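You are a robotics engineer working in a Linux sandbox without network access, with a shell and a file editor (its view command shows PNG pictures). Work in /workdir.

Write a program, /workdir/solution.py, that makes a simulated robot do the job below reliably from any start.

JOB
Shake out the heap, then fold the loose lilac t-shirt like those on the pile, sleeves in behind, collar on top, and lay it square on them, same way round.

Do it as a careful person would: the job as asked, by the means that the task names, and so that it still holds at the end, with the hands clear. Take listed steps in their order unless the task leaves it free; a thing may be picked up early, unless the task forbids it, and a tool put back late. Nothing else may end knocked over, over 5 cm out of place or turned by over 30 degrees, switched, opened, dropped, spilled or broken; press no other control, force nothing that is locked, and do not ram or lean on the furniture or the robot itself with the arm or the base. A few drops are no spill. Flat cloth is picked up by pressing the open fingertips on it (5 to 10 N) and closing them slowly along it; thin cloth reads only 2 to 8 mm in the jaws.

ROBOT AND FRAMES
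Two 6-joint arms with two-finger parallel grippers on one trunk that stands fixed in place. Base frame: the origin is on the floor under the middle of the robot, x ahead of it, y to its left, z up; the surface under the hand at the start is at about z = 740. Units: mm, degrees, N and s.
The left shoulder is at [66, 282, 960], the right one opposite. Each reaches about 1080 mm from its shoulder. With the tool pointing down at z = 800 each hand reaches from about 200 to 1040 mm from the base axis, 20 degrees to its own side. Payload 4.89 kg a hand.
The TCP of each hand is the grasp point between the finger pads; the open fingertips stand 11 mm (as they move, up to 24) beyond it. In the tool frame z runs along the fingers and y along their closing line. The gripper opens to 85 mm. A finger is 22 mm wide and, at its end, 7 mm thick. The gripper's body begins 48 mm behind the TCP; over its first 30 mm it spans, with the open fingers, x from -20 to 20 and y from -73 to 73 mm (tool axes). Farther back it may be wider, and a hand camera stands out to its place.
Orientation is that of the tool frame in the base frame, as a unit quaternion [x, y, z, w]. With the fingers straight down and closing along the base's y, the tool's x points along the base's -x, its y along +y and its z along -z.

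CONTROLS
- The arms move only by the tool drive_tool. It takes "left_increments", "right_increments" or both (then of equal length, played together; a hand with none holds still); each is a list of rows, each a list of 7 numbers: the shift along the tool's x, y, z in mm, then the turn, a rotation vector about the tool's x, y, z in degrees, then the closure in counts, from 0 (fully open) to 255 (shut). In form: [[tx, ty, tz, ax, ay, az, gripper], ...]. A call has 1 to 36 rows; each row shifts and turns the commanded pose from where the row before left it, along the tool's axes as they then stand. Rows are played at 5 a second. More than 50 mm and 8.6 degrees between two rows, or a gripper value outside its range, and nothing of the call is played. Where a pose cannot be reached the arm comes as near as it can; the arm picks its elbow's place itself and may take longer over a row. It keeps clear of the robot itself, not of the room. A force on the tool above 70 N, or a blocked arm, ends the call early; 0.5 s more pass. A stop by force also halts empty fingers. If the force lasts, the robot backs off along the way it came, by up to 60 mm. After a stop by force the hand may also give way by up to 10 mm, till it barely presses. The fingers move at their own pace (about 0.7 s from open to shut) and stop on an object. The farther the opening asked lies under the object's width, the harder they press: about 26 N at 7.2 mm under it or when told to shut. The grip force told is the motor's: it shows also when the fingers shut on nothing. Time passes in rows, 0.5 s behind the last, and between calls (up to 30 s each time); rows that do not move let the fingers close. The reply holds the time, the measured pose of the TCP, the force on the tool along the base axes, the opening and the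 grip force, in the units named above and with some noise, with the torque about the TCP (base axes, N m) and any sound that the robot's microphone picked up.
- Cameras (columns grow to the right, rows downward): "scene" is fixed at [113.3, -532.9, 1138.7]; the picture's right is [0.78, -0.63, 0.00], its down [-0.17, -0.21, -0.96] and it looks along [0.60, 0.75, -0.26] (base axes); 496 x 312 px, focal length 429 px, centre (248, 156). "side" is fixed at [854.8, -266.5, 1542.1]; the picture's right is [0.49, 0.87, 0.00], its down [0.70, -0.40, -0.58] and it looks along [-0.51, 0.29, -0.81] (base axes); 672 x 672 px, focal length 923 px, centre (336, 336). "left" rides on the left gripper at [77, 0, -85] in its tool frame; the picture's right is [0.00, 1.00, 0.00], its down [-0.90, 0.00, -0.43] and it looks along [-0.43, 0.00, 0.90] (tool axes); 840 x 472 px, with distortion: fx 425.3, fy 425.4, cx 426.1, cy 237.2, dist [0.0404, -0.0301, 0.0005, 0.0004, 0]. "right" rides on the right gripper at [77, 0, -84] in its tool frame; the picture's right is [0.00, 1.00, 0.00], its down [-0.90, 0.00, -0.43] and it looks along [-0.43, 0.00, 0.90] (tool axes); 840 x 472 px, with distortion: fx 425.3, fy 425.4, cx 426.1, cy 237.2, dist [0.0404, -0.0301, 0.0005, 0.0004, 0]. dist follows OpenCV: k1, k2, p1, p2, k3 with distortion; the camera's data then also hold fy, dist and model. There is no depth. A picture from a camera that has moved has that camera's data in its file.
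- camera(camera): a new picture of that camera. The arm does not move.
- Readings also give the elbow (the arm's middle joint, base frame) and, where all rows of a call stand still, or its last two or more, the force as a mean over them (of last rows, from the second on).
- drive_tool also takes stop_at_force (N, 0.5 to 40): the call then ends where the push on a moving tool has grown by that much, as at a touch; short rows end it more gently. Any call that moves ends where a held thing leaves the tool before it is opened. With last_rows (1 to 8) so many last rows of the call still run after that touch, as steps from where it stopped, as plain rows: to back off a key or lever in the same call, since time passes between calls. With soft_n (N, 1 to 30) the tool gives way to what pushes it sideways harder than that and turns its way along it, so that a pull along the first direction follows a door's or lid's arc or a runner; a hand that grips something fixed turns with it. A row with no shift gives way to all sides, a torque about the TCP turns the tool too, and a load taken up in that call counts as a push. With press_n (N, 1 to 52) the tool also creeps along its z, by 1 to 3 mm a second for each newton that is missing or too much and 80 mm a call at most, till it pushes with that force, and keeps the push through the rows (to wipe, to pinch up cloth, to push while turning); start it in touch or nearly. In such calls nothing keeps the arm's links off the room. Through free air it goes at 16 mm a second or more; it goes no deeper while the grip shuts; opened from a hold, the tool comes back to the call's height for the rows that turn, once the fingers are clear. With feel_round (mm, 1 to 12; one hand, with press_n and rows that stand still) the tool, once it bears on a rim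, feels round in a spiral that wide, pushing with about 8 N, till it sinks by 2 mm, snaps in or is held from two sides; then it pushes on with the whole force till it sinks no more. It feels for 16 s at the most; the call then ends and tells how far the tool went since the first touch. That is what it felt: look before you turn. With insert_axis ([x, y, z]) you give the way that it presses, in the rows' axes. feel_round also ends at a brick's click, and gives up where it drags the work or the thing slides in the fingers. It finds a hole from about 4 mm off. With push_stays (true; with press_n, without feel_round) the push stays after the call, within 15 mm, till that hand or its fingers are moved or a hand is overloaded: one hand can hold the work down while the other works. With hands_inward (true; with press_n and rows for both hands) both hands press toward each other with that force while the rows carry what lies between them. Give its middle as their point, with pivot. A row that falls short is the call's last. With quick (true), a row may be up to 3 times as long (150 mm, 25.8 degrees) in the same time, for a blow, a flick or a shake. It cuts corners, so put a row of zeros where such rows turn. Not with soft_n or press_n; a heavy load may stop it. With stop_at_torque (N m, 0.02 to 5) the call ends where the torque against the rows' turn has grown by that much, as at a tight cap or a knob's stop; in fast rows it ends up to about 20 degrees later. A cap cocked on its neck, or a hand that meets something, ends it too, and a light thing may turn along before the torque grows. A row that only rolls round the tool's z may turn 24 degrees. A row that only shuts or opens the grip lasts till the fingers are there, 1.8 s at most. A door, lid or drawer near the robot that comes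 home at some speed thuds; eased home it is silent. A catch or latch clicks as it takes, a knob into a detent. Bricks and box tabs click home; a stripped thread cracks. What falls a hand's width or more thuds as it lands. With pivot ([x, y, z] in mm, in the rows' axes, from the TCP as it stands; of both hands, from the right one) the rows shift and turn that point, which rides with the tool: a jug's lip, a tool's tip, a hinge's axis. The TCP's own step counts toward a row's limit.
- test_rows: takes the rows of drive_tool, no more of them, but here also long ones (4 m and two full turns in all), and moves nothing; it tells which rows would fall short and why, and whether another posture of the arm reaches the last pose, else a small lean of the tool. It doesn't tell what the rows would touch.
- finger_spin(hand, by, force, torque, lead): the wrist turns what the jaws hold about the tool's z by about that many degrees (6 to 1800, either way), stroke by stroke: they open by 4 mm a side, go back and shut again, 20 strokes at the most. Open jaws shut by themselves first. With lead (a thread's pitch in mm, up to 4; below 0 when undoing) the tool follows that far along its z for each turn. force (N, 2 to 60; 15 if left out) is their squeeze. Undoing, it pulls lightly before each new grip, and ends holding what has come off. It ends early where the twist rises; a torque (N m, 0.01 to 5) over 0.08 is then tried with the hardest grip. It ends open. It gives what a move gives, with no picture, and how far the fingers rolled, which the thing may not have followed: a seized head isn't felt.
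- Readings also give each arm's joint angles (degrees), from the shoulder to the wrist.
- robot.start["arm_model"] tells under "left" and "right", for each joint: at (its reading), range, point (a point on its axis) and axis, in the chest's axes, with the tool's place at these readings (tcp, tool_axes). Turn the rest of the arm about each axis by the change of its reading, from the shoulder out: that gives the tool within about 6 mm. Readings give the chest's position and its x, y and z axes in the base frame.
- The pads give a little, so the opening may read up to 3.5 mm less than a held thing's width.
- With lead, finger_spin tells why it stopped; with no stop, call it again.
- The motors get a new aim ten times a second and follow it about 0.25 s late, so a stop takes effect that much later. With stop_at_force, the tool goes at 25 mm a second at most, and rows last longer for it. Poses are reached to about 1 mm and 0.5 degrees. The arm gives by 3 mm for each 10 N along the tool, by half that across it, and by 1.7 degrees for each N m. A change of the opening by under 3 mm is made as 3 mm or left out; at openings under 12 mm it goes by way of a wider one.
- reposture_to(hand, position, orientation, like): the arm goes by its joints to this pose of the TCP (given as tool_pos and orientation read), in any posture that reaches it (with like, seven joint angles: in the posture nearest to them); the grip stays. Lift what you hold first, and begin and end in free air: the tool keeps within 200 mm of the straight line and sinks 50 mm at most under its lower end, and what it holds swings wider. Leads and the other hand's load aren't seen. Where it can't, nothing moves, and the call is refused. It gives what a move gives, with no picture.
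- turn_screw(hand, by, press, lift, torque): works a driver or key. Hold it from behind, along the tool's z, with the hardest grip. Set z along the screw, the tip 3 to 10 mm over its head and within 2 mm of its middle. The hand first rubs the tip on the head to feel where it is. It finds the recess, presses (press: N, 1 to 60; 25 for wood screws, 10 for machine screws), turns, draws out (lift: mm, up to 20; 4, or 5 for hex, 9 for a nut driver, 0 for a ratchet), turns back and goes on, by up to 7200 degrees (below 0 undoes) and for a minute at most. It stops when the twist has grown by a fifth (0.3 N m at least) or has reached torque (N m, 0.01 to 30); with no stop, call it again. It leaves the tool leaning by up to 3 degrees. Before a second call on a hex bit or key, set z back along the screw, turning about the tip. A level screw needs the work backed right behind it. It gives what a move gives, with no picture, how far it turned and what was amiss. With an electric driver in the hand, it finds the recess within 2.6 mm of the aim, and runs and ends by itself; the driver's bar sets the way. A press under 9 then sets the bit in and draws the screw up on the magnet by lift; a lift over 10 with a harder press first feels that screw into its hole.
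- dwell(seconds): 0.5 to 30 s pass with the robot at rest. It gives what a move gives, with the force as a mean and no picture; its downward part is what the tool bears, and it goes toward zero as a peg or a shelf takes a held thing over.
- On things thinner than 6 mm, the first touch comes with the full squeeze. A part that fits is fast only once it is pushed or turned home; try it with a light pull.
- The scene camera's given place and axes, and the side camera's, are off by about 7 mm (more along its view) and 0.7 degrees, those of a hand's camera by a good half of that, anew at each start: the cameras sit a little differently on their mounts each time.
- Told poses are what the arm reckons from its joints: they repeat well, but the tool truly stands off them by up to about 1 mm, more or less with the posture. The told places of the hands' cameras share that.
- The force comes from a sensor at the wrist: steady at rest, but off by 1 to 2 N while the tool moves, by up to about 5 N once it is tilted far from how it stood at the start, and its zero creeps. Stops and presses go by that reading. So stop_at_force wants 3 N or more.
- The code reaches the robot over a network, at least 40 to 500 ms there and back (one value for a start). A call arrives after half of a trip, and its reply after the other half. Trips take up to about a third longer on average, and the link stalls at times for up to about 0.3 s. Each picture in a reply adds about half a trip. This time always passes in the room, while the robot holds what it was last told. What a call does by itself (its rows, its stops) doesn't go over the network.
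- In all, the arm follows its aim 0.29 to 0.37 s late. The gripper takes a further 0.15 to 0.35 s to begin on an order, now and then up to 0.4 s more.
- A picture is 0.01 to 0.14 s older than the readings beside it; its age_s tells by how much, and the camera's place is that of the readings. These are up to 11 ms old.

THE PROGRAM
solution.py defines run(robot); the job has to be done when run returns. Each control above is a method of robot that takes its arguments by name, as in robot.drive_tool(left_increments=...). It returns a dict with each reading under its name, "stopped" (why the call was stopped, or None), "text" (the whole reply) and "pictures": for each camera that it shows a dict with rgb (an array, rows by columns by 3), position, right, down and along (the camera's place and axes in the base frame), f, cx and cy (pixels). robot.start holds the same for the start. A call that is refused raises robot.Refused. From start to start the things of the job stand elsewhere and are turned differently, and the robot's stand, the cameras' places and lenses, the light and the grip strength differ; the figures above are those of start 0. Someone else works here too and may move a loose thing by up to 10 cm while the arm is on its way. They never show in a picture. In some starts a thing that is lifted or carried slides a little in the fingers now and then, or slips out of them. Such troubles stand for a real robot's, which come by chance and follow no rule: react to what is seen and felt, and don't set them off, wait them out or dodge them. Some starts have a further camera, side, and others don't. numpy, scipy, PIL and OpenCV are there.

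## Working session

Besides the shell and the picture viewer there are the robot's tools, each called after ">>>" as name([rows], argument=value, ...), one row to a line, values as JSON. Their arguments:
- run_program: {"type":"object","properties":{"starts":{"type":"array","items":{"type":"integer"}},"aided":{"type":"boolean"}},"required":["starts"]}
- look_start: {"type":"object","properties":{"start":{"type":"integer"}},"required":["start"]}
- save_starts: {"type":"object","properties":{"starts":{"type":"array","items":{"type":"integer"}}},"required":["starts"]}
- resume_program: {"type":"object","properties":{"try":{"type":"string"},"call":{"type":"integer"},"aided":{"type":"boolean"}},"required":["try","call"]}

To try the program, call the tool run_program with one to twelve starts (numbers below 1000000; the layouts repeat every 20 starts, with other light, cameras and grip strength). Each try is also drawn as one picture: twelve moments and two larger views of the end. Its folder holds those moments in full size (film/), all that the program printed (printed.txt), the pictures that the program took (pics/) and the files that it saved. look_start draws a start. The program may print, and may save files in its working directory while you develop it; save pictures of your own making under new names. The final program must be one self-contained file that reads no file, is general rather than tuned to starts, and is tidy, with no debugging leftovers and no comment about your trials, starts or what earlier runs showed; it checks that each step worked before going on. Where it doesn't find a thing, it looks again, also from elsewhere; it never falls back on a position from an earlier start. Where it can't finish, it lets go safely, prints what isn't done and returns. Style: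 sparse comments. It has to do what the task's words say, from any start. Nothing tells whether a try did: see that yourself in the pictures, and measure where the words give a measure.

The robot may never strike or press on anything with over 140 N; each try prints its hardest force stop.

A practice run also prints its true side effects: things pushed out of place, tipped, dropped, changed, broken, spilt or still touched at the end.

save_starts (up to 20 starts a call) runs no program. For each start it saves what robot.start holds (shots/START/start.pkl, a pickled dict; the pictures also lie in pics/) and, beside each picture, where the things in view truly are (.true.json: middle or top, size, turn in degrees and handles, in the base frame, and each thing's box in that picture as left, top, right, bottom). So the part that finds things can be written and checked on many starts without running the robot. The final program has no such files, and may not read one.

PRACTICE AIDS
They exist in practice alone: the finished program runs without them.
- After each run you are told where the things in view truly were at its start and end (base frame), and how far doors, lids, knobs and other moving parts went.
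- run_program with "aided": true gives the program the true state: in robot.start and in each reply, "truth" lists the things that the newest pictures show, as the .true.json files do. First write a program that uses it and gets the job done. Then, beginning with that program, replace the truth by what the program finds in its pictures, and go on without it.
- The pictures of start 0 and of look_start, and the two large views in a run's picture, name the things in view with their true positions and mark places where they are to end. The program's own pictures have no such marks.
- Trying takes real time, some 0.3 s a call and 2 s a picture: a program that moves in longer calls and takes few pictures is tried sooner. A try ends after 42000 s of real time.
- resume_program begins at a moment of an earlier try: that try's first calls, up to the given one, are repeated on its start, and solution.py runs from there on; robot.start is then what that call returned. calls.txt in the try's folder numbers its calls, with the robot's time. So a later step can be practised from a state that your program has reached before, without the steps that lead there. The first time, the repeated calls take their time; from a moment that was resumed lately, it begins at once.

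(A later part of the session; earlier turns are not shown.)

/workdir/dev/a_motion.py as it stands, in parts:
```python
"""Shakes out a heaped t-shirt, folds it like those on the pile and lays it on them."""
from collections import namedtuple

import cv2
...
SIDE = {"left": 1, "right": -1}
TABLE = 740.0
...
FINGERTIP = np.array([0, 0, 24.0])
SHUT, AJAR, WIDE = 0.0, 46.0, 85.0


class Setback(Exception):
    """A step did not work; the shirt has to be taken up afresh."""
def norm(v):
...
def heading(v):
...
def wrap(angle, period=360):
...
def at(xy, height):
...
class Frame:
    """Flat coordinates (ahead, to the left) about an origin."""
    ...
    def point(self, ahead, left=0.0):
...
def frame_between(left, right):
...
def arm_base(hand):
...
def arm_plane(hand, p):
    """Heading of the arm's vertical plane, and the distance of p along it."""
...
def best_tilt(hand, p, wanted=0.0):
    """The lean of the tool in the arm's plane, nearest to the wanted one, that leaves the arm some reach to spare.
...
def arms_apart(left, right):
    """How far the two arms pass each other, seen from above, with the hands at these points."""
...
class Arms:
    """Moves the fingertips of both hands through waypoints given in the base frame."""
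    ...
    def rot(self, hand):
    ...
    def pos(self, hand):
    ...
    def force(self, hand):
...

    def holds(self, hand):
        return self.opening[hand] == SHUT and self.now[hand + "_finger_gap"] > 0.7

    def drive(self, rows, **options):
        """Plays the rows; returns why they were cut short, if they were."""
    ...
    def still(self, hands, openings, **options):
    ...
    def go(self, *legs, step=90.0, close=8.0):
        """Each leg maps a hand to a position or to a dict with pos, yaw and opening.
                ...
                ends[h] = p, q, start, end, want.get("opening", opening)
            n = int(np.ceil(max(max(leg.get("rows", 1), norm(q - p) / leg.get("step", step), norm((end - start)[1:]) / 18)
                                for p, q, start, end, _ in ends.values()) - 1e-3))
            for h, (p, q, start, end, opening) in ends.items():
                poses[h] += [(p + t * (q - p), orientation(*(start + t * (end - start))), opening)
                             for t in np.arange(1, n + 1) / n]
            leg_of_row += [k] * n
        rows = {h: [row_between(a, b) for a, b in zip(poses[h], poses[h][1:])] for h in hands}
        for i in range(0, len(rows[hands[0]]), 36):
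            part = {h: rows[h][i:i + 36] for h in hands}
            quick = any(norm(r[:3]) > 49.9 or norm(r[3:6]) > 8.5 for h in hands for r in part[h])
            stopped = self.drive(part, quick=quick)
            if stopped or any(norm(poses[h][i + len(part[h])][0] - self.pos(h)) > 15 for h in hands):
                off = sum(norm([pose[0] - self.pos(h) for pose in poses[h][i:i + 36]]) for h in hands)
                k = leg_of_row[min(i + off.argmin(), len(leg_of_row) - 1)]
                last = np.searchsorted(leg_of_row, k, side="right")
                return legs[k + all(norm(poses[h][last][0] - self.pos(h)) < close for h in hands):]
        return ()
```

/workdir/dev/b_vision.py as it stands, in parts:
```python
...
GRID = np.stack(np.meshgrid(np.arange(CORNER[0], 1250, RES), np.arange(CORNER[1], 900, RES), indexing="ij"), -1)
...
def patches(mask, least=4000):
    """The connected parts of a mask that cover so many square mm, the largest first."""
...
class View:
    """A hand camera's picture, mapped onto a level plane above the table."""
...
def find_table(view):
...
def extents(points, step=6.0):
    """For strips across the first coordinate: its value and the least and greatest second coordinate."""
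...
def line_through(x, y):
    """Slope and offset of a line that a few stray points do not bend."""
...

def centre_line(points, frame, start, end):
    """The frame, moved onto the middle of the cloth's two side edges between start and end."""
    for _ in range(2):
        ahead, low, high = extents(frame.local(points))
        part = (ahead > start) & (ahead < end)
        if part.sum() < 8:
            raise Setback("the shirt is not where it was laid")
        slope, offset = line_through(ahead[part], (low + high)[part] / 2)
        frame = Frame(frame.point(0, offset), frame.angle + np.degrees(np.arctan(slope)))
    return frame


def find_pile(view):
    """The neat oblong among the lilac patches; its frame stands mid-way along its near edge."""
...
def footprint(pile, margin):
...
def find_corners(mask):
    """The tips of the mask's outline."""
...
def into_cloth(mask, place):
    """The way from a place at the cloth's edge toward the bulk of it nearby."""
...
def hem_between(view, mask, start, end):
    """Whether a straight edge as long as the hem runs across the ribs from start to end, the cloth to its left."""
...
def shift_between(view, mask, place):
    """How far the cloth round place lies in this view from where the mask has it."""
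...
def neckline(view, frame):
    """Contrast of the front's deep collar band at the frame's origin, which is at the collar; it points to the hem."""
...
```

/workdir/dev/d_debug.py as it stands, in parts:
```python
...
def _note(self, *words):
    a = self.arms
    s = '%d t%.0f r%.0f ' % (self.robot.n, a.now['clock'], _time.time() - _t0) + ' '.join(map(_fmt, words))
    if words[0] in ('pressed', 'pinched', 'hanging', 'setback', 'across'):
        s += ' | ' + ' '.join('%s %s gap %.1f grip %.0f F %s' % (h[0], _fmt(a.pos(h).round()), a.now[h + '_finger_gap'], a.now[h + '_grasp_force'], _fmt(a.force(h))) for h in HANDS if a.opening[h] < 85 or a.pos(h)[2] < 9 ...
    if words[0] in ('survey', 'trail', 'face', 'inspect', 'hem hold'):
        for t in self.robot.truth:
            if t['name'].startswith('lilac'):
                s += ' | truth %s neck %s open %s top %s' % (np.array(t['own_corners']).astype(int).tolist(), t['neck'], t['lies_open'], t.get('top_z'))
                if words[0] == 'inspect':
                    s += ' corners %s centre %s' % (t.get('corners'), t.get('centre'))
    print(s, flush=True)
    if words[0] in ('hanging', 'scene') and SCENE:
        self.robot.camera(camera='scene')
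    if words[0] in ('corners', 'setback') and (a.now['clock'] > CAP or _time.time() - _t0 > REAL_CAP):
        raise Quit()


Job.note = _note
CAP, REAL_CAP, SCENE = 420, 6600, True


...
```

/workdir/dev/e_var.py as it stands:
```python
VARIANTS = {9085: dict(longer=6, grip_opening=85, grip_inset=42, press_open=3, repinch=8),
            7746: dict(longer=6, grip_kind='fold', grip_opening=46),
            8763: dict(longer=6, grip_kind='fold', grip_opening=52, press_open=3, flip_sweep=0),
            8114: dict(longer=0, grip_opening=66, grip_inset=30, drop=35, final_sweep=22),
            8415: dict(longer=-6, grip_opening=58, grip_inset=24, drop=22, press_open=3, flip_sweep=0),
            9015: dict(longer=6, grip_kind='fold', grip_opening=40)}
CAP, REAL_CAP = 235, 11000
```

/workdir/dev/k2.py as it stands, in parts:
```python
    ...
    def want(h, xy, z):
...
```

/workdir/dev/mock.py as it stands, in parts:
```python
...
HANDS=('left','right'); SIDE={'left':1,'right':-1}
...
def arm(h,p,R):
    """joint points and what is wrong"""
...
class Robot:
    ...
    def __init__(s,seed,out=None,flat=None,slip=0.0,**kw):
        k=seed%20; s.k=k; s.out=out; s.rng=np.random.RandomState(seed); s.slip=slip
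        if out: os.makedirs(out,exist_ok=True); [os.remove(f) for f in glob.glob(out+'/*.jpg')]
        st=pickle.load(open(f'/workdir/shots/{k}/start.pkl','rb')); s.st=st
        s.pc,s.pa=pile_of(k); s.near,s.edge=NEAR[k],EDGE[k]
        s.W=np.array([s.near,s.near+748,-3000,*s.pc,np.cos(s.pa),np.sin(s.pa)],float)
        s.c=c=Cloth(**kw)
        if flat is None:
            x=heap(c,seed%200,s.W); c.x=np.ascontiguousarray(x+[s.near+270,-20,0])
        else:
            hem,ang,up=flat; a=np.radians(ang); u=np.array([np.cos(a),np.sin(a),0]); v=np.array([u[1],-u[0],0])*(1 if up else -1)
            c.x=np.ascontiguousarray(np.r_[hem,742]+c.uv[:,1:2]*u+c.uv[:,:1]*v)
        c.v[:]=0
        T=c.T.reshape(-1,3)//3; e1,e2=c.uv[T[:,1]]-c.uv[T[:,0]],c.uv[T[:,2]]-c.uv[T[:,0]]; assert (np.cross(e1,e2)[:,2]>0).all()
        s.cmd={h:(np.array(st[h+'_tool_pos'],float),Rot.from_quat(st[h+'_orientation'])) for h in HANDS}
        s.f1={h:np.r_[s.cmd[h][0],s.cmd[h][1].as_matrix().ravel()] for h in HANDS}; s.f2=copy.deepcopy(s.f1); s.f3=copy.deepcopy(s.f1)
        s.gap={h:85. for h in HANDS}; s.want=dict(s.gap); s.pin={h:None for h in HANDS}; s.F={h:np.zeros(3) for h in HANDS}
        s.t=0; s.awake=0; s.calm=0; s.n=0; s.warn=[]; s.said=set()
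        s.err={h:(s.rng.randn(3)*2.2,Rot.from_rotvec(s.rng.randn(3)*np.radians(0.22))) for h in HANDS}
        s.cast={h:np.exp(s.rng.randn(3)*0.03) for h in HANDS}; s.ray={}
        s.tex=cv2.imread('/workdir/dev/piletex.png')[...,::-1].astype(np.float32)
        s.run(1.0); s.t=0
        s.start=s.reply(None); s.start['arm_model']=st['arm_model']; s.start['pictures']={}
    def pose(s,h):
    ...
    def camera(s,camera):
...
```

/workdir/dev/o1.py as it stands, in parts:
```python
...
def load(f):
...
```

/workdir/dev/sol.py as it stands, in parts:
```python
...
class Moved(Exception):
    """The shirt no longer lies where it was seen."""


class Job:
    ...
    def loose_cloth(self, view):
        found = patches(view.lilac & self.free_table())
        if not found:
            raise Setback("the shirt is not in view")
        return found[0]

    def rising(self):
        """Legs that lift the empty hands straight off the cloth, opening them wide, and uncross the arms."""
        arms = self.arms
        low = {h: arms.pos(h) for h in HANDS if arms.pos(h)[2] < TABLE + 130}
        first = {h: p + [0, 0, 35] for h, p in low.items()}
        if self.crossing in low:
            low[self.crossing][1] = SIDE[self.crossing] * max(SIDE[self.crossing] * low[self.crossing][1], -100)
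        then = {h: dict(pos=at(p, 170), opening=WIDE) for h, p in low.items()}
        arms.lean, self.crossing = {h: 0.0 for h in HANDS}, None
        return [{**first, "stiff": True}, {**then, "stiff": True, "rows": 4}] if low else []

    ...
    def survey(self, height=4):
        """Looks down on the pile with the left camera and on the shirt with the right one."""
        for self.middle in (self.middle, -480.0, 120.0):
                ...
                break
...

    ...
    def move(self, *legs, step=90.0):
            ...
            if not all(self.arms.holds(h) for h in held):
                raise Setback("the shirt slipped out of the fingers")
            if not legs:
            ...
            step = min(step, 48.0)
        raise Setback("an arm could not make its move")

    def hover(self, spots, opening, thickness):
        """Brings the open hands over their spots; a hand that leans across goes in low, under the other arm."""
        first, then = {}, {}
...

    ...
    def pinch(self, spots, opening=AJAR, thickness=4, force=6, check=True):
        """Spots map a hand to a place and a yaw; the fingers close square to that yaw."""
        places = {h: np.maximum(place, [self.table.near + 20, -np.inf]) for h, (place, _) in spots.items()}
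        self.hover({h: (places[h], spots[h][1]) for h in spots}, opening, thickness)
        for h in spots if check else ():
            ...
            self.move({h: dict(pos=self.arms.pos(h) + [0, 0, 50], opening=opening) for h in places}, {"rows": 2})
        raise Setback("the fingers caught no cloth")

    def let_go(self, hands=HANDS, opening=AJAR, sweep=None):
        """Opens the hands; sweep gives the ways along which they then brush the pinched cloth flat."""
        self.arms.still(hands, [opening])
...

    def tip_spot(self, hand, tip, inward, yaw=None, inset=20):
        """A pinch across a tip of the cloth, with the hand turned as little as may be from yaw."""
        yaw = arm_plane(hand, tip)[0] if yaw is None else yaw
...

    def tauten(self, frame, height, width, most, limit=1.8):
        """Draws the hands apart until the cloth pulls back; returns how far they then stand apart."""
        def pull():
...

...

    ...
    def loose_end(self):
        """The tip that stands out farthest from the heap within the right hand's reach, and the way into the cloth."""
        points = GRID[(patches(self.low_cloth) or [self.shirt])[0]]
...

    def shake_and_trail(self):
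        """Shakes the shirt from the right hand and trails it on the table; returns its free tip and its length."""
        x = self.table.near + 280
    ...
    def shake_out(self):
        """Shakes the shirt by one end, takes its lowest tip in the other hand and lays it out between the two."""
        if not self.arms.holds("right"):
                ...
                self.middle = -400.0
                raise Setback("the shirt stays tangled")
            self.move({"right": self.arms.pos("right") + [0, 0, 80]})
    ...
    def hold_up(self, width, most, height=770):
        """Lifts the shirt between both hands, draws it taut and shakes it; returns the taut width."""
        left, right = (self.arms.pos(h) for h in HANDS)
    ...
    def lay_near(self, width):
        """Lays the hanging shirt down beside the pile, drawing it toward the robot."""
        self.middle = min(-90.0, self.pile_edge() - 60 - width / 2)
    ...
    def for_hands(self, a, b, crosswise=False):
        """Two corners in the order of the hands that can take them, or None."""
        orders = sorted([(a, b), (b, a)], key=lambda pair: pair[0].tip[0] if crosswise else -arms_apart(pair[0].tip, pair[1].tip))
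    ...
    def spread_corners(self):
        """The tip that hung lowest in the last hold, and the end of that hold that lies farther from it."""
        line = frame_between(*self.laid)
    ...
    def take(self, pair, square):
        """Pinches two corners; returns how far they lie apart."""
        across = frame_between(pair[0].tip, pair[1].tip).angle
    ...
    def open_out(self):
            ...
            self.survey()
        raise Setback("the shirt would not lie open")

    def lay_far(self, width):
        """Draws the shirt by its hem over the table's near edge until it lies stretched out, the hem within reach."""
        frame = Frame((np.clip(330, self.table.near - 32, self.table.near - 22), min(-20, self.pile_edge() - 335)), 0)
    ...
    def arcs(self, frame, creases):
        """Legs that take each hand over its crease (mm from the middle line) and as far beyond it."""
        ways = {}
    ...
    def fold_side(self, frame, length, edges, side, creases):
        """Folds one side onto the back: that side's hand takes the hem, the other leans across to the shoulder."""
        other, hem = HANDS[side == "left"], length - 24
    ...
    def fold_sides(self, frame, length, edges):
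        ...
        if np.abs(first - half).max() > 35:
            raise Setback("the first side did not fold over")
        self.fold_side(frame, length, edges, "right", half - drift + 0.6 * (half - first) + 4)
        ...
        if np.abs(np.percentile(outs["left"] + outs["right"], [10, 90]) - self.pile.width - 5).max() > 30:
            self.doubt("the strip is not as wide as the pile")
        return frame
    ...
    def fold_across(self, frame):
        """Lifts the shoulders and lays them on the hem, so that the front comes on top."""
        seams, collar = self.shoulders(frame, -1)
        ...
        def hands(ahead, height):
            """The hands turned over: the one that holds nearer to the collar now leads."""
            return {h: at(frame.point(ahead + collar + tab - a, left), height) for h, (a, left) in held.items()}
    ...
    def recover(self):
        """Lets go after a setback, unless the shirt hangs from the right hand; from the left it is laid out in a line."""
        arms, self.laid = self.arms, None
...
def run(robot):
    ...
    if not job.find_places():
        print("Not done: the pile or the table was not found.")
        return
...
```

```bash
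cd /workdir; python3 - <<'E'
import json,glob
for s in (5,7,16,0):
    f=sorted(glob.glob(f'shots/{s}/pics/*scene*.true.json')+glob.glob(f'shots/{s}/*scene*.true.json'))[0]
    j=json.load(open(f))
    for t in (j if isinstance(j,list) else j.get('things',j)):
        print(s,json.dumps(t)[:600])
E
cat dev/w1.py dev/w2.py; sed -n 1,60p runs/013_start5/calls.txt | cut -c1-160
```

```text
5 {"name": "lilac t-shirt", "centre": [500.0, 52.0, 784.0], "corners": [[409.0, 123.0, 743.0], [434.0, -93.0, 747.0], [609.0, -19.0, 750.0], [563.0, 128.0, 802.0]], "top_z": 884.0, "own_corners": [[406.0, 44.0, 744.0], [510.0, 71.0, 742.0], [419.0, -73.0, 752.0], [431.0, 112.0, 741.0]], "lies_open": 0.12, "neck": [609.0, 21.0, 745.0], "box": [182, 183, 315, 310]}
5 {"name": "folded lilac t-shirt", "centre": [484.0, 405.0, 769.0], "size": [286.0, 372.0, 20.0], "yaw": -85.0, "tilt": 0, "foot_top_z": [760.0, 779.0], "box": [118, 178, 249, 225]}
5 {"name": "folded lilac t-shirt", "centre": [499.0, 415.0, 749.0], "size": [286.0, 372.0, 20.0], "yaw": -88.0, "tilt": 0, "foot_top_z": [736.0, 762.0], "box": [123, 212, 185, 232]}
7 {"name": "lilac t-shirt", "centre": [566.0, 57.0, 784.0], "corners": [[457.0, 129.0, 750.0], [503.0, -18.0, 801.0], [657.0, -13.0, 743.0], [632.0, 203.0, 747.0]], "top_z": 884.0, "own_corners": [[660.0, 65.0, 744.0], [556.0, 39.0, 742.0], [647.0, 183.0, 752.0], [635.0, -2.0, 741.0]], "lies_open": 0.12, "neck": [457.0, 89.0, 745.0], "box": [213, 187, 355, 296]}
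7 {"name": "folded lilac t-shirt", "centre": [581.0, 535.0, 769.0], "size": [286.0, 372.0, 20.0], "yaw": -88.0, "tilt": 0, "foot_top_z": [760.0, 779.0], "box": [0, 260, 127, 312]}
7 {"name": "folded lilac t-shirt", "centre": [597.0, 542.0, 749.0], "size": [286.0, 372.0, 20.0], "yaw": -90.0, "tilt": 0, "foot_top_z": [736.0, 762.0]}
16 {"name": "lilac t-shirt", "centre": [666.0, 57.0, 784.0], "corners": [[557.0, 129.0, 750.0], [603.0, -18.0, 801.0], [757.0, -13.0, 743.0], [732.0, 203.0, 747.0]], "top_z": 884.0, "own_corners": [[760.0, 65.0, 744.0], [656.0, 39.0, 742.0], [747.0, 183.0, 752.0], [735.0, -2.0, 741.0]], "lies_open": 0.12, "neck": [557.0, 89.0, 745.0], "box": [146, 190, 273, 305]}
16 {"name": "folded lilac t-shirt", "centre": [711.0, 471.0, 769.0], "size": [286.0, 372.0, 20.0], "yaw": -82.0, "tilt": 0, "foot_top_z": [760.0, 779.0], "box": [293, 290, 390, 312]}
16 {"name": "folded lilac t-shirt", "centre": [725.0, 486.0, 749.0], "size": [286.0, 372.0, 20.0], "yaw": -84.0, "tilt": 0, "foot_top_z": [736.0, 762.0]}
0 {"name": "lilac t-shirt", "centre": [500.0, 52.0, 784.0], "corners": [[409.0, 123.0, 743.0], [434.0, -93.0, 747.0], [609.0, -19.0, 750.0], [563.0, 128.0, 802.0]], "top_z": 884.0, "own_corners": [[406.0, 44.0, 744.0], [510.0, 71.0, 742.0], [419.0, -73.0, 752.0], [431.0, 112.0, 741.0]], "lies_open": 0.12, "neck": [609.0, 21.0, 745.0], "box": [146, 182, 283, 312]}
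0 {"name": "folded lilac t-shirt", "centre": [497.0, 445.0, 769.0], "size": [286.0, 372.0, 20.0], "yaw": -93.0, "tilt": 0, "foot_top_z": [760.0, 779.0], "box": [33, 166, 199, 228]}
0 {"name": "folded lilac t-shirt", "centre": [513.0, 444.0, 749.0], "size": [286.0, 372.0, 20.0], "yaw": -96.0, "tilt": 0, "foot_top_z": [736.0, 762.0], "box": [41, 194, 197, 235]}
import sys, json, numpy as np, cv2
from o1 import load
for f in ('a_motion.py','b_vision.py','c_job.py'): exec(open(f).read())
from mont import mont
class A: pass
def job_for(run, first=('002_left','003_right')):
    j=Job.__new__(Job); j.white={}; j.laid=None
    R=f'/workdir/runs/{run}/pics/'
    v=View(load(R+first[0]+'.png'),30); j.pile=find_pile(v); j.white['left']=v.white
    v=View(load(R+first[1]+'.png'),0); j.table=find_table(v); j.white['right']=v.white
    j.R=R; return j
def survey(j,l,r,height=4):
    j.view=View(load(j.R+'%03d_right.png'%r),height,j.white['right']); j.shirt=j.loose_cloth(j.view)
    aside=View(load(j.R+'%03d_left.png'%l),height,j.white['left']); j.low_cloth=j.shirt&(aside.lilac|~aside.seen)
def draw(j,marks,x0=200,x1=1050,y0=-760,y1=420):
    g=np.clip((j.view.shade-3.6)*150,0,255).astype(np.uint8); im=cv2.cvtColor(g,cv2.COLOR_GRAY2BGR)
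    im[j.shirt&~grown(j.shirt,-2)]=(0,200,0); im[j.low_cloth&~grown(j.low_cloth,-2)]=(255,100,0)
    for p,c,r in marks:
        i,k=((np.array(p)-CORNER)/RES).astype(int); cv2.circle(im,(int(k),int(i)),r,c,2)
    i0,k0=((np.array([x0,y0])-CORNER)/RES).astype(int); i1,k1=((np.array([x1,y1])-CORNER)/RES).astype(int)
    return np.ascontiguousarray(im[i0:i1,k0:k1][::-1,::-1])
if __name__=='__main__':
    ims=[];lab=[]
    for s,l,r in ((0,5,6),(1,6,7),(4,5,7),(7,5,7),(13,6,7),(16,6,7)):
        j=job_for(f'007_start{s}'); survey(j,l,r); tip,inw=j.loose_end(); print(s,j.table,j.pile.length,j.pile.width,tip,inw.round(2))
        ims.append(draw(j,[(tip,(0,0,255),5),(tip+24*inw,(0,255,255),3)],300,900,-250,350)); lab.append(str(s))
    mont(ims,3,450,'m.png',lab)
from w1 import *
cases=[(0,38,39,[(335,215),(335,-545)]),(0,60,61,[(355,200),(355,-460)]),(1,40,41,[(355,90),(355,-665)]),(1,62,63,[(355,80),(355,-590)]),(1,135,136,[(355,90),(355,-660)]),
(4,39,40,[(355,290),(355,-470)]),(4,71,72,[(355,280),(355,-400)]),(4,92,93,[(360,250),(360,-280)]),(7,57,58,[(370,290),(370,-440)]),(7,120,121,[(380,260),(380,-400)]),(7,138,139,[(370,290),(370,-440)]),(7,159,160,[(377,270),(390,-410)]),(13,38,40,[(355,290),(355,-480)]),(13,62,63,[(355,270),(355,-410)]),(0,81,82,None),(13,83,84,None)]
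ims=[];lab=[]
for s,l,r,laid in cases:
    j=job_for(f'007_start{s}'); survey(j,l,r); j.note=lambda *a:None; j.laid=laid and [np.array(p,float) for p in laid]
    marks=[(c.tip,(0,200,255),3) for c in j.corners()]
    hem=j.hem_corners(); sp=j.laid and j.spread_corners()
    if hem: marks+=[(c.tip,(0,0,255),9) for c in hem]
    if sp: marks+=[(c.tip,(255,0,255),6) for c in sp]
    print(s,r,'hem',hem and [(c.tip.round().tolist(),round(c.angle)) for c in hem], bool(hem and j.for_hands(*hem)),'spread',sp and [(c.tip.round().tolist(),round(c.angle)) for c in (j.for_hands(*sp) or [])])
    ims.append(draw(j,marks)); lab.append(f'{s}/{r}')
mont(ims,4,440,'m.png',lab)
1 2.6 s drive_tool
2 3.0 s camera
3 3.7 s camera
4 5.2 s drive_tool
5 5.6 s camera
6 6.2 s camera
7 8.6 s drive_tool
8 11.3 s drive_tool
9 13.2 s drive_tool
10 15.4 s drive_tool
11 18.2 s drive_tool
12 21.6 s drive_tool
13 26.4 s drive_tool
14 31.7 s drive_tool
15 32.1 s camera
16 34.5 s drive_tool
17 37.1 s drive_tool
18 38.9 s drive_tool
19 42.0 s drive_tool
20 46.9 s drive_tool
21 48.4 s drive_tool
22 50.1 s drive_tool
23 51.7 s drive_tool
24 53.3 s drive_tool
25 56.8 s drive_tool
26 62.4 s drive_tool
27 64.5 s drive_tool
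28 67.8 s drive_tool
29 68.2 s camera
30 68.8 s camera
31 73.1 s drive_tool
32 73.5 s camera
33 74.2 s camera
34 77.2 s drive_tool
35 79.1 s drive_tool
36 85.1 s drive_tool
37 88.9 s drive_tool
38 90.5 s drive_tool
39 92.1 s drive_tool
40 93.7 s drive_tool
41 95.3 s drive_tool
42 98.5 s drive_tool
43 104.2 s drive_tool
44 106.0 s drive_tool
45 109.3 s drive_tool
46 109.8 s camera
47 110.4 s camera
48 113.2 s drive_tool
49 113.6 s camera
50 114.2 s camera
51 116.3 s drive_tool
52 118.1 s drive_tool
53 120.0 s drive_tool
54 123.7 s drive_tool
55 125.4 s drive_tool
56 127.0 s drive_tool
57 128.7 s drive_tool
58 131.9 s drive_tool
59 139.3 s drive_tool
60 141.5 s drive_tool
```

```bash
cd /workdir; for s in 0 1 13 4 5 9; do echo == $s; ls runs/014_start$s | tr '\n' ' '; cat runs/014_start$s/printed.txt | cut -c1-200; done; cat runs/015_start9/printed.txt | cut -c1-200; cat dev/t4.py
```

```text
== 0
pics printed.txt solution.py low       dt 7.9 dr   82 [444.4 -68.9 744.8] 52.4 0.1 [-0.1  1.   0.5] 
pressed   dt 1.7 dr  148 [444.7 -68.4 739.4] 52.8 1.5 [-1.  -0.3  8.9] 
== 1
calls.txt film film.png pics printed.txt solution.py low       dt 10.8 dr  166 [448.  -74.1 745. ] 52.3 0.0 [-0.3  0.1  0.7] 
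pressed   dt 1.8 dr  145 [448.8 -74.  738.9] 52.3 0.7 [-0.7 -0.1  5.4] 
B1        dt 2.1 dr   87 [449.5 -73.4 742.5] 14.4 2.1 [-0.5  1.3  7.5] 
B2        dt 7.0 dr  471 [448.  -74.4 777.5] 6.6 8.6 [ 0.1  0.8 -0.3] 
moved     dt 1.3 dr   87 [440.  -96.7 762.5] 6.6 9.0 [0.1 0.8 0. ] 
opened    dt 2.0 dr   67 [439.9 -97.  762.2] 51.9 0.2 [0.2 0.3 0.2] 
low       dt 1.4 dr   33 [444.6 -84.  745.4] 51.9 0.2 [0.  0.8 0.5] 
pressed   dt 1.7 dr   91 [444.7 -83.6 738.5] 52.3 1.3 [-0.5 -0.5  5.7] 
A         dt 4.4 dr  261 [444.5 -83.7 775.9] 5.9 28.9 [ 0.5  0.5 -0.6] 
moved     dt 1.4 dr   74 [ 435.8 -107.5  762.4] 5.9 28.9 [-0.1  1.1  0. ] 
opened    dt 2.1 dr   87 [ 435.7 -107.5  762.5] 52.3 0.0 [-0.2  0.8  0. ] 
low       dt 1.4 dr   27 [441.4 -93.9 744.5] 52.3 0.1 [0.  0.5 0.3] 
pressed   dt 1.8 dr   40 [441.2 -93.8 738. ] 52.3 0.7 [-0.6 -0.3  4.4] 
D1        dt 2.7 dr   91 [441.3 -93.6 741.6] 8.6 5.4 [1.3 1.2 5.2] 
D2        dt 6.8 dr  331 [441.  -93.8 776.6] 8.6 4.7 [-0.3  1.  -0.4] 
moved     dt 1.4 dr   77 [ 431.2 -117.4  762.3] 8.6 5.2 [0.2 0.8 0.2] 
opened    dt 2.0 dr   96 [ 431.5 -117.3  762.3] 51.5 0.0 [-0.3  0.7  0.5] 
low       dt 1.4 dr   35 [ 437.2 -104.7  745.6] 51.5 0.1 [0.1 0.9 0.4] 
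pressed   dt 1.7 dr   52 [ 436.6 -104.8  738.3] 51.9 1.0 [-0.6  0.2  6.1] 
C         dt 4.8 dr  261 [ 436.7 -104.3  777.1] 5.9 32.5 [-0.2  0.7 -0.2] 
moved     dt 1.3 dr   73 [ 427.9 -128.   762.4] 5.9 32.3 [-0.4  0.7  0.5] 
opened    dt 2.0 dr   87 [ 427.9 -127.9  762.4] 51.5 0.1 [-0.6  0.6  0.8] 
== 13
calls.txt film film.png pics printed.txt solution.py low       dt 11.5 dr  170 [453.8 -68.2 745.3] 52.4 0.0 [-0.1  0.4  1.2] 
pressed   dt 1.7 dr  135 [453.6 -68.1 740. ] 52.4 0.1 [-0.2 -1.1  2.1] 
pressed   dt 1.8 dr   81 [453.6 -67.5 738.9] 52.8 1.3 [-1.3 -1.5  8.5] 
C         dt 4.3 dr  253 [453.5 -67.4 778.2] 6.8 22.0 [-1.3  0.3 -0.6] 
moved     dt 1.2 dr   88 [441.2 -91.  761.7] 6.8 22.2 [0.1 0.  0.5] 
opened    dt 1.9 dr  123 [441.3 -90.9 761.7] 52.4 0.0 [0.2 0.1 0.8] 
low       dt 1.2 dr   54 [448.3 -79.4 745.1] 52.4 0.1 [-0.3  0.   0.2] 
pressed   dt 1.7 dr   94 [448.6 -79.3 739.1] 52.4 0.5 [0.3 0.2 3.2] 
pressed   dt 2.8 dr  106 [448.4 -78.7 738.6] 52.4 0.8 [-0.7  0.   6.4] 
D1        dt 3.7 dr  237 [448.6 -78.4 742.6] 10.3 3.7 [-0.9 -1.4  5.1] 
D2        dt 6.7 dr  333 [447.8 -78.5 778.2] 8.4 9.3 [-0.1 -0.2 -0.8] 
moved     dt 1.2 dr   63 [ 436.5 -101.   762.5] 8.4 9.0 [0.2 0.3 0.3] 
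opened    dt 2.1 dr   85 [ 436.7 -100.9  762.5] 52.4 0.1 [0.1 0.1 0.5] 
low       dt 1.2 dr   40 [443.1 -88.1 745. ] 52.4 0.0 [-0.1 -1.2  1.7] 
pressed   dt 1.7 dr   65 [443.  -88.  740.4] 52.4 0.1 [0.3 0.3 0.9] 
pressed   dt 1.8 dr   76 [443.1 -88.2 738.1] 52.8 1.0 [-0.9 -1.2  6.8] 
A         dt 4.5 dr  230 [443.  -88.8 774.7] 8.4 20.8 [ 0.4  0.1 -1.3] 
moved     dt 1.3 dr   44 [ 431.5 -109.9  762.6] 8.4 20.6 [0.3 0.6 0.6] 
opened    dt 2.1 dr   88 [ 431.6 -109.8  762.6] 52.4 0.0 [-0.1  0.5  1.2] 
low       dt 1.2 dr   53 [437.4 -97.9 744.9] 52.4 0.1 [ 0.1 -0.1  0.5] 
pressed   dt 1.6 dr   84 [437.8 -97.5 738.5] 52.8 0.8 [ 0.8 -1.2  5.7] 
B1        dt 3.1 dr  175 [437.8 -97.1 742.2] 13.7 2.4 [-1.   0.7  6.6] 
B2        dt 2.5 dr  131 [437.  -97.6 777.4] 8.4 25.5 [-0.2  0.3  0.6] 
moved     dt 1.2 dr   64 [ 425.7 -120.1  762.4] 8.4 25.5 [0.6 0.3 0.9] 
opened    dt 2.1 dr   47 [ 426.4 -120.6  762.4] 52.4 0.1 [-0.1  0.5  0.2] 
== 4
pics printed.txt solution.py low       dt 9.6 dr   87 [444.5 -63.1 744.8] 52.5 0.0 [0.2 1.2 0.2] 
pressed   dt 1.6 dr  162 [445.4 -62.9 739.1] 52.8 1.8 [-0.3 -0.6  7.6] 
== 5
calls.txt film film.png pics printed.txt solution.py low       dt 11.6 dr   84 [447.1 -72.  744.4] 52.4 0.1 [0.1 0.4 0.2] 
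pressed   dt 1.8 dr  161 [446.9 -71.3 738.4] 53.2 2.4 [-0.9 -0.8  8.3] 
B1        dt 2.5 dr  140 [446.7 -71.3 742.6] 14.0 1.3 [-0.4  1.2  5.6] 
B2        dt 7.0 dr  420 [446.7 -71.7 778.4] 6.8 11.3 [-0.1 -0.1 -0.7] 
moved     dt 1.4 dr  102 [433.7 -92.8 762.1] 6.8 11.5 [-0.2  0.3  0.2] 
opened    dt 2.3 dr  109 [433.6 -92.8 762.1] 52.4 0.1 [-0.1  0.2  0.4] 
low       dt 1.3 dr   15 [440.8 -81.3 744.9] 52.4 0.1 [ 0.3 -0.1 -0.1] 
pressed   dt 2.7 dr  139 [441.  -80.5 737.9] 52.4 2.3 [-1.3 -0.5  8.9] 
D1        dt 2.7 dr  163 [441.4 -80.9 742.7] 9.2 4.0 [-0.3  1.1  5.6] 
D2        dt 2.4 dr  135 [440.7 -81.3 778.2] 6.4 24.5 [-0.2  0.  -0.7] 
moved     dt 1.4 dr   76 [ 427.7 -102.   762.3] 6.4 24.3 [0.2 0.3 0.2] 
opened    dt 2.0 dr   80 [ 427.6 -101.9  761.5] 52.0 0.1 [0.2 0.  0.2] 
low       dt 1.4 dr   22 [434.8 -90.1 745.4] 52.0 0.0 [-0.1 -0.2  0.2] 
pressed   dt 1.8 dr   53 [435.1 -90.1 738.1] 52.4 0.6 [-1.2 -1.   7. ] 
A         dt 5.5 dr  251 [435.5 -90.2 775.8] 7.2 15.8 [-0.2 -0.1 -1.1] 
moved     dt 1.4 dr   72 [ 420.9 -111.4  761.4] 7.2 16.1 [-0.1  0.1 -0.2] 
opened    dt 2.4 dr  121 [ 420.9 -111.4  761.5] 51.6 0.1 [-0.7  0.1  0. ] 
low       dt 1.5 dr   45 [429.1 -99.4 745.5] 51.6 0.0 [-0.1 -0.1  0. ] 
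pressed   dt 1.8 dr   71 [429.9 -99.5 738. ] 52.0 0.8 [-0.4 -0.7  5.7] 
C         dt 7.8 dr  395 [429.6 -99.7 777. ] 7.6 15.1 [ 0.  -0.1 -0.9] 
moved     dt 1.4 dr   76 [ 415.2 -120.5  762.3] 7.6 14.7 [ 0.1  0.4 -0.2] 
opened    dt 2.4 dr  106 [ 415.1 -120.6  762.2] 52.4 0.1 [-0.2  0.1 -0.2] 
== 9
calls.txt film film.png pics printed.txt solution.py low       dt 9.2 dr   81 [446.3 -69.9 744.1] 52.4 0.0 [-0.3  0.2  0.5] 
pressed   dt 1.5 dr  141 [446.5 -69.2 738.7] 52.4 1.5 [-1.  -1.4  7. ] 
D1        dt 2.8 dr  166 [446.3 -69.3 742.5] 8.4 2.2 [0.2 1.  5.1] 
D2        dt 2.1 dr   99 [445.8 -69.5 778. ] 5.6 35.5 [ 0.3  0.  -0.1] 
moved     dt 1.1 dr   68 [433.7 -91.  762.5] 5.6 35.6 [ 0.8  0.2 -0.1] 
opened    dt 1.7 dr  105 [433.7 -90.9 762.5] 52.4 0.1 [-0.2 -0.1 -0.1] 
low       dt 1.1 dr   61 [439.9 -79.  744.4] 52.4 0.0 [-0.2 -0.1  0.3] 
pressed   dt 1.5 dr   97 [440.4 -78.5 737.8] 52.8 0.9 [-0.4 -0.7  6.4] 
C         dt 7.5 dr  427 [440.6 -78.7 776. ] 6.8 17.9 [0.3 0.1 0.1] 
moved     dt 1.1 dr   71 [427.7 -99.9 762.4] 6.8 17.2 [ 0.3  0.7 -0.2] 
opened    dt 1.7 dr   79 [ 427.6 -100.   762.5] 52.0 0.1 [0.  0.3 0.2] 
low       dt 1.1 dr   43 [435.4 -88.1 744.9] 52.0 0.1 [-0.2  0.2  0.1] 
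pressed   dt 1.5 dr   62 [435.6 -88.1 738. ] 52.0 0.5 [-0.5 -0.3  5.2] 
B1        dt 2.7 dr  117 [435.5 -87.8 741.4] 14.4 0.9 [-0.3  0.4  5.9] 
B2        dt 2.6 dr   89 [435.1 -88.5 777.4] 6.8 30.4 [-0.1  0.7  0.1] 
moved     dt 1.1 dr   54 [ 422.5 -110.2  761.7] 6.8 30.3 [-0.1  0.6  0.6] 
opened    dt 1.9 dr   82 [ 422.6 -110.2  761.7] 52.0 0.1 [-0.1  0.7  0.4] 
low       dt 1.1 dr   41 [429.6 -97.6 745. ] 52.0 0.1 [0.2 0.7 0.3] 
pressed   dt 1.5 dr   56 [429.8 -97.3 737.7] 52.4 0.7 [-0.3 -0.2  4.7] 
A         dt 4.1 dr  196 [429.5 -97.2 776. ] 6.4 31.0 [-0.2  0.4  0.1] 
moved     dt 1.1 dr   63 [ 416.9 -120.2  761.9] 6.4 31.2 [0.2 0.9 0.3] 
opened    dt 1.9 dr   69 [ 416.9 -120.2  761.8] 52.0 0.1 [0.1 0.6 0.4] 
none             dt 0.90 gap 85.2 grip 0  | later gap 85.2 | open dt 0.80
pure             dt 2.00 gap 0.0 grip 33  | later gap 0.0 | open dt 1.90
moving           dt 1.50 gap 0.0 grip 33  | later gap 0.0 | open dt 1.90
moving 249       dt 1.50 gap 2.0 grip 0  | later gap 2.0 | open dt 1.90
quick            dt 1.50 gap 0.0 grip 33  | later gap 0.0 | open dt 1.90
quick long       dt 1.50 gap 0.0 grip 29  | later gap 0.0 | open dt 1.90
then 254         dt 1.80 gap 0.0 grip 33  | later gap 0.0 | open dt 1.70
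press            dt 1.50 gap 0.0 grip 32  | later gap 0.0 | open dt 1.90
soft             dt 1.50 gap 0.0 grip 33  | later gap 0.0 | open dt 1.90
stopforce        dt 1.50 gap 0.0 grip 33  | later gap 0.0 | open dt 1.90
stoptorque       dt 1.50 gap 0.0 grip 33  | later gap 0.0 | open dt 1.90
stays            dt 1.80 gap 0.0 grip 33  | later gap 0.0 | open dt 1.90
touch            dt 2.70 gap 0.0 grip 8  | later gap 0.0 | open dt 1.70
touch            dt 2.70 gap 0.0 grip 32  | later gap 0.0 | open dt 1.90
shut into touch dt 1.40 gap 0.0 [0.  0.7 1. ] stopped in row 4 (right hand): the force on the tool changed by as much as was asked; the commanded pose now lies on the row's line, as far along as the t
   later 0.0
shut into touch dt 1.40 gap 0.0 [-3.9  1.  10.6] stopped in row 4 (right hand): the force on the tool changed by as much as was asked; the commanded pose now lies on the row's line, as far along as th
   later 0.0

import time as _time
def run(robot):
    t0 = _time.time()
    job = Job(robot); a = job.arms
    key = int(abs(robot.start['left_tool_pos'][0]) * 10 + abs(robot.start['right_tool_pos'][1]) * 10)
    k = [9085, 8165, 8114, 8763, 7746, 10153].index(key)
    job.find_places(); job.survey()
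    place, yaw = job.tip_spot('right', *job.loose_end(), inset=24)
    inward = job.loose_end()[1]
    last = [0, 0]
    def log(w, stop=None):
        print('%-9s dt %.1f dr %4.0f' % (w, a.now['clock'] - last[0], _time.time() - t0 - last[1]), a.pos('right').round(1), a.now['right_finger_gap'], a.now['right_grasp_force'], a.force('right').round(1), (stop or '')[:90], flush=True)
        last[:] = a.now['clock'], _time.time() - t0
    c = lambda o: round(255 * (1 - o / WIDE))
    R = lambda z, o, x=0: [x, 0, z, 0, 0, 0, c(o)]
    def close(v, op):
        if v == 'A':   # plain ramp, then lift in the same call
            log('A', a.drive({'right': [R(-0.45, o) for o in np.linspace(op, 0, 6)[1:]] + [R(-0.45, 0)] * 3 + [R(-6, 0), R(-30, 0)]}))
        if v == 'B':   # press to 14, then shut while rising
            log('B1', a.still(['right'], [14], press_n=6))
            log('B2', a.drive({'right': [R(-0.5, 0)] * 4 + [R(-6, 0), R(-30, 0)]}))
        if v == 'C':   # press with moving rows and lift in the same call
            log('C', a.drive({'right': [R(0, 0, 0.3 * (-1) ** i) for i in range(8)] + [R(-10, 0), R(-35, 0)]}, press_n=6))
        if v == 'D':   # press to 9, then shut
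            log('D1', a.still(['right'], [9], press_n=6))
            log('D2', a.drive({'right': [R(-0.7, 0)] * 3 + [R(-6, 0), R(-30, 0)]}))
    for n, v in enumerate(['ABCD', 'BADC', 'CDAB', 'DCBA', 'BDAC', 'ACBD'][k]):
        op = 52
        if n == 0:
            job.hover({'right': (place, yaw)}, op, 8)
        job.move(*[{'right': at(place, z)} for z in (20, 5)], step=48)
        log('low')
        for rows in (4, 5, 5):
            a.still(['right'], [op] * rows, press_n=7); log('pressed')
            if a.force('right')[2] > 3.5:
                break
        close(v, op)
        place = place - inward * 25
        a.go({'right': at(place, 45)}, {'right': at(place, 22)}, step=48); log('moved')
        log('opened', a.drive({'right': [R(0, op, 0.3), R(0, op, -0.3)]}))
        place = place + inward * 14
```

```bash
cd /workdir/dev; cp c_job.py c_job_013b.py; python3 - <<'E'
import re
a=open('a_motion.py').read()
a=a.replace('''        for i in range(0, len(rows[hands[0]]), 36):
            part = {h: rows[h][i:i + 36] for h in hands}
''','''        for i in range(0, len(leg_of_row), ROWS_PER_CALL):
            part = {h: rows[h][i:i + ROWS_PER_CALL] for h in hands}
''').replace("poses[h][i:i + 36]]","poses[h][i:i + ROWS_PER_CALL]]")
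a=a.replace("SHUT, AJAR, WIDE = 0.0, 46.0, 85.0\n","SHUT, AJAR, WIDE = 0.0, 46.0, 85.0\nROWS_PER_CALL = 16\n")
a=a.replace('''    def holds(self, hand):
        return self.opening[hand] == SHUT and self.now[hand + "_finger_gap"] > 0.7
''','''    def holds(self, hand, least=0.7):
        return self.opening[hand] == SHUT and self.now[hand + "_finger_gap"] > least
''')
a=a.replace('from collections import namedtuple\n','import time\nfrom collections import namedtuple\n')
open('a_motion.py','w').write(a)
b=open('b_vision.py').read()
b=b.replace('''def centre_line(points, frame, start, end):
    """The frame, moved onto the middle of the cloth's two side edges between start and end."""''','''def centre_line(points, frame, start, end, share=0.5):
    """The frame, moved onto the line that lies this share of the way from the cloth's right edge to its left one."""''')
b=b.replace("line_through(ahead[part], (low + high)[part] / 2)","line_through(ahead[part], (low + share * (high - low))[part])")
open('b_vision.py','w').write(b)
E
cat > c_job.py <<'E'
SHIRT_LENGTH, HEM_WIDTH = 680.0, 476.0
PILE_HEIGHT = 40.0
CROSSING_LEAN, PILE_LEAN = 34.0, 25.0
TIME_LIMIT = 40000.0


class Moved(Exception):
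    """The shirt no longer lies where it was seen."""


class OutOfTime(Exception):
    pass


class Job:
    longer, taper, nose_opening, nose_inset, side_inset = 22, (15, -1), 60, 18, 44
    bump, spread, swing_gain, overshoot = False, 8, 2.0, 60

    def __init__(self, robot):
        self.robot, self.arms = robot, Arms(robot)
        self.began = time.monotonic()
        self.white = {}
        self.table = self.pile = self.view = self.shirt = self.low_cloth = None
        self.laid = self.crossing = None
        self.middle, self.half_body, self.may_shift, self.touched = -80.0, HEM_WIDTH / 2, 30, True

    def note(self, *words):
        pass

    def has_time_for(self, robot_seconds):
        spent = time.monotonic() - self.began
        return spent * (1 + robot_seconds / max(self.arms.now["clock"], 30)) < TIME_LIMIT

    def doubt(self, why):
        """Starts afresh over a flaw, if there is time for that."""
        if self.has_time_for(330):
            raise Setback(why)

    # Looking

    def look(self, hand, height=4):
        view = View(self.robot.camera(camera=hand)["pictures"][hand], height, self.white.get(hand))
        self.white[hand] = view.white
        return view

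    def free_table(self):
        return (GRID[..., 0] > self.table.near - 25) & ~footprint(self.pile, 16)

    def loose_cloth(self, view):
        found = patches(view.lilac & self.free_table())
        if not found:
            raise Setback("the shirt is not in view")
        return found[0]

    def rising(self):
        """Legs that lift the empty hands straight off the cloth, opening them wide, and uncross the arms."""
        arms = self.arms
        low = {h: arms.pos(h) for h in HANDS if arms.pos(h)[2] < TABLE + 130}
        first = {h: p + [0, 0, 35] for h, p in low.items()}
        if self.crossing in low:
            low[self.crossing][1] = SIDE[self.crossing] * max(SIDE[self.crossing] * low[self.crossing][1], -100)
        then = {h: dict(pos=at(p, 170), opening=WIDE) for h, p in low.items()}
        arms.lean, self.crossing = {h: 0.0 for h in HANDS}, None
        return [{**first, "stiff": True}, {**then, "stiff": True, "rows": 4}] if low else []

    def overlook(self, x, left_y, right_y, height=580):
        poses = {h: dict(pos=at((x, y), height), yaw=0, opening=WIDE) for h, y in zip(HANDS, (left_y, right_y))}
        self.move(*self.rising(), poses, step=110)

    def find_places(self):
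        for x, left_y, right_y, height in ((350, 380, -150, 580), (450, 520, -250, 560), (350, 250, -300, 640)):
            self.overlook(x, left_y, right_y, height)
            self.pile = self.pile or find_pile(self.look("left", 30))
            self.table = self.table or find_table(self.look("right", 0))
            if self.pile and self.table:
                return True
        return False

    def survey(self, height=4):
        """Looks down on the pile with the left camera and on the shirt with the right one."""
        if not self.has_time_for(60):
            raise OutOfTime()
        for self.middle in (self.middle, -480.0, 120.0):
            self.overlook(self.table.near + 100, max(self.pile.frame.point(180)[1], self.middle + 400), self.middle)
            aside = self.look("left", 30)
            pile = find_pile(aside)
            if pile and abs(pile.width - self.pile.width) < 15 and abs(pile.length - self.pile.length) < 20:
                if norm(pile.frame.origin - self.pile.frame.origin) < 160:
                    self.pile = pile
            self.view = self.look("right", height)
            if patches(self.view.lilac & self.free_table()):
                break
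        self.table = self.table._replace(far=max(self.table.far, (find_table(self.view) or self.table).far))
        self.shirt, self.touched = self.loose_cloth(self.view), False
        aside = View(aside.pic, height, aside.white)
        self.low_cloth = self.shirt & (aside.lilac | ~aside.seen)
        self.note("survey")

    def pile_edge(self):
        return GRID[footprint(self.pile, 0)][:, 1].min()

    def ground(self, place):
        ahead, left = self.pile.frame.local(place)
        return PILE_HEIGHT * (-25 < ahead < self.pile.length + 25 and abs(left) < self.pile.width / 2 + 25)

    # Handling

    def move(self, *legs, step=90.0):
        held = [h for h in HANDS if self.arms.holds(h)]
        for close in (8, 45, 45, 45):
            legs = self.arms.go(*legs, step=step, close=close)
            if not all(self.arms.holds(h) for h in held):
                raise Setback("the shirt slipped out of the fingers")
            if not legs:
                return
            step = min(step, 48.0)
        raise Setback("an arm could not make its move")

    def hover(self, spots, opening, thickness):
        """Brings the open hands over their spots; a hand that leans across goes in low, under the other arm."""
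        first, then = {}, {}
        for h, (place, yaw) in spots.items():
            lean = best_tilt(h, at(place, self.ground(place)), self.arms.lean[h])[0]
            if abs(lean) > 12 or place[0] > self.table.far - 105:
                yaw = arm_plane(h, place)[0]
            elif abs(place[1] - self.table.right) < 45:
                yaw = -90 * SIDE[h]
            first[h] = dict(pos=at(place, self.ground(place) + thickness + 125), yaw=yaw, opening=opening)
            if h == self.crossing:
                then[h] = at(place, 60)
                first[h]["pos"] = at(place + [0, 300 * SIDE[h]], 110)
        self.move(first, *[then] * bool(then), step=110)

    def press_and_close(self, places, opening, thickness, force):
        arms = self.arms
        free = {h: arms.force(h)[2] for h in places}
        touch = {h: self.ground(p) + thickness + 11 * norm(arms.rot(h).apply([0, 0, 1])[:2])
                 - np.interp(opening, [40, 52, 64, 85], [1, 3, 6, 13]) for h, p in places.items()}
        self.move(*[{h: at(p, touch[h] + above) for h, p in places.items()} for above in (45, 12, 0)], step=48)
        for rows in (4, 6, 9, 9):
            arms.still(places, [opening] * rows, press_n=force)
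            self.note("pressed", free)
            if all(arms.force(h)[2] - free[h] > force / 2 for h in places):
                break
        arms.still(places, [14], press_n=force)
        self.note("closing")
        if self.bump:
            arms.drive({h: [[0, 0, 0.1, 0, 0, 0, 255]] * 4 + [[0, 0, 2, 0, 0, 0, 255]] * 4 for h in places}, stop_at_force=5)
            self.note("closing")
        stopped = arms.still(places, [SHUT], press_n=force)
        if stopped or any(arms.now[h + "_finger_gap"] > 22 for h in places):
            arms.still(places, [SHUT] * 2)
        self.note("pinched")

    def pinch(self, spots, opening=AJAR, thickness=4, force=6, check=True, least=0.7):
        """Spots map a hand to a place and a yaw; the fingers close square to that yaw.

        A hand that holds less than least tries again farther in. Returns how far the cloth lay off the spots."""
        self.touched, shifts = True, {h: np.zeros(2) for h in spots}
        places = {h: np.maximum(place, [self.table.near + 20, -np.inf]) for h, (place, _) in spots.items()}
        self.hover({h: (places[h], spots[h][1]) for h in spots}, opening, thickness)
        for h in spots if check else ():
            shifts[h] = shift_between(self.look(h, self.ground(places[h]) + thickness), self.view.lilac, places[h])
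            self.note("shift", h, shifts[h])
            if norm(shifts[h]) > self.may_shift:
                self.may_shift = np.inf
                raise Moved()
            places[h] += shifts[h]
        self.may_shift = 30
        for enough in (least, 0.7, 0.7):
            self.press_and_close(places, opening, thickness, force)
            places = {h: p + 14 * into_cloth(self.view.lilac, p) for h, p in places.items() if not self.arms.holds(h, enough)}
            if not places:
                return np.mean(list(shifts.values()), 0)
            self.let_go(places, opening)
            self.move({h: self.arms.pos(h) + [0, 0, 50] for h in places})
        raise Setback("the fingers caught no cloth")

    def let_go(self, hands=HANDS, opening=AJAR, sweep=None):
        """Opens the hands; sweep gives the ways along which they then brush the pinched cloth flat."""
        self.arms.still(hands, [opening])
        if sweep:
            self.move({**{h: self.arms.pos(h) + np.append(way, 0) for h, way in sweep.items()}, "stiff": True}, step=20)

    def tip_spot(self, hand, tip, inward, yaw=None, inset=20):
        """A pinch across a tip of the cloth, with the hand turned as little as may be from yaw."""
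        yaw = arm_plane(hand, tip)[0] if yaw is None else yaw
        return tip + inset * inward, yaw + wrap(heading(inward) - yaw, 180)

    def tauten(self, frame, height, width, most=790, limit=1.8):
        """Draws the hands apart until the cloth pulls back; returns how far they then stand apart."""
        def pull():
            return (self.arms.force("right") - self.arms.force("left"))[:2] @ frame.axes[1] / 2

        slack = pull()
        while width < most and pull() - slack < limit:
            width = min(most, width + 32)
            self.move({**frame.pair(0, width, height), "stiff": True}, {"rows": 2})
            self.note("taut", width, pull() - slack)
        return width

    def shake(self, depth, times, top):
        low = {h: p - [0, 0, depth] for h, p in top.items()}
        self.move({**top, "stiff": True}, *[{**low, "stiff": True}, {}, {**top, "stiff": True}, {}] * times, step=145)

    # Shaking out

    def loose_end(self):
        """The tip that stands out farthest from the heap within the right hand's reach, and the way into the cloth."""
        points = GRID[(patches(self.low_cloth) or [self.shirt])[0]]
        handy = points[(points[:, 0] > self.table.near + 20) & (points[:, 0] < self.table.far - 60)
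                       & (np.abs(norm(points - arm_base("right")) - 640) < 340)]
        if not len(handy):
            handy = points
        tip = handy[np.argmax(norm(handy - points.mean(0)))]
        self.note("tip", tip)
        return tip, into_cloth(self.shirt, tip)

    def shake_and_trail(self):
        """Shakes the shirt from the right hand and trails it on the table; returns its free tip and its length."""
        x = self.table.near + 280
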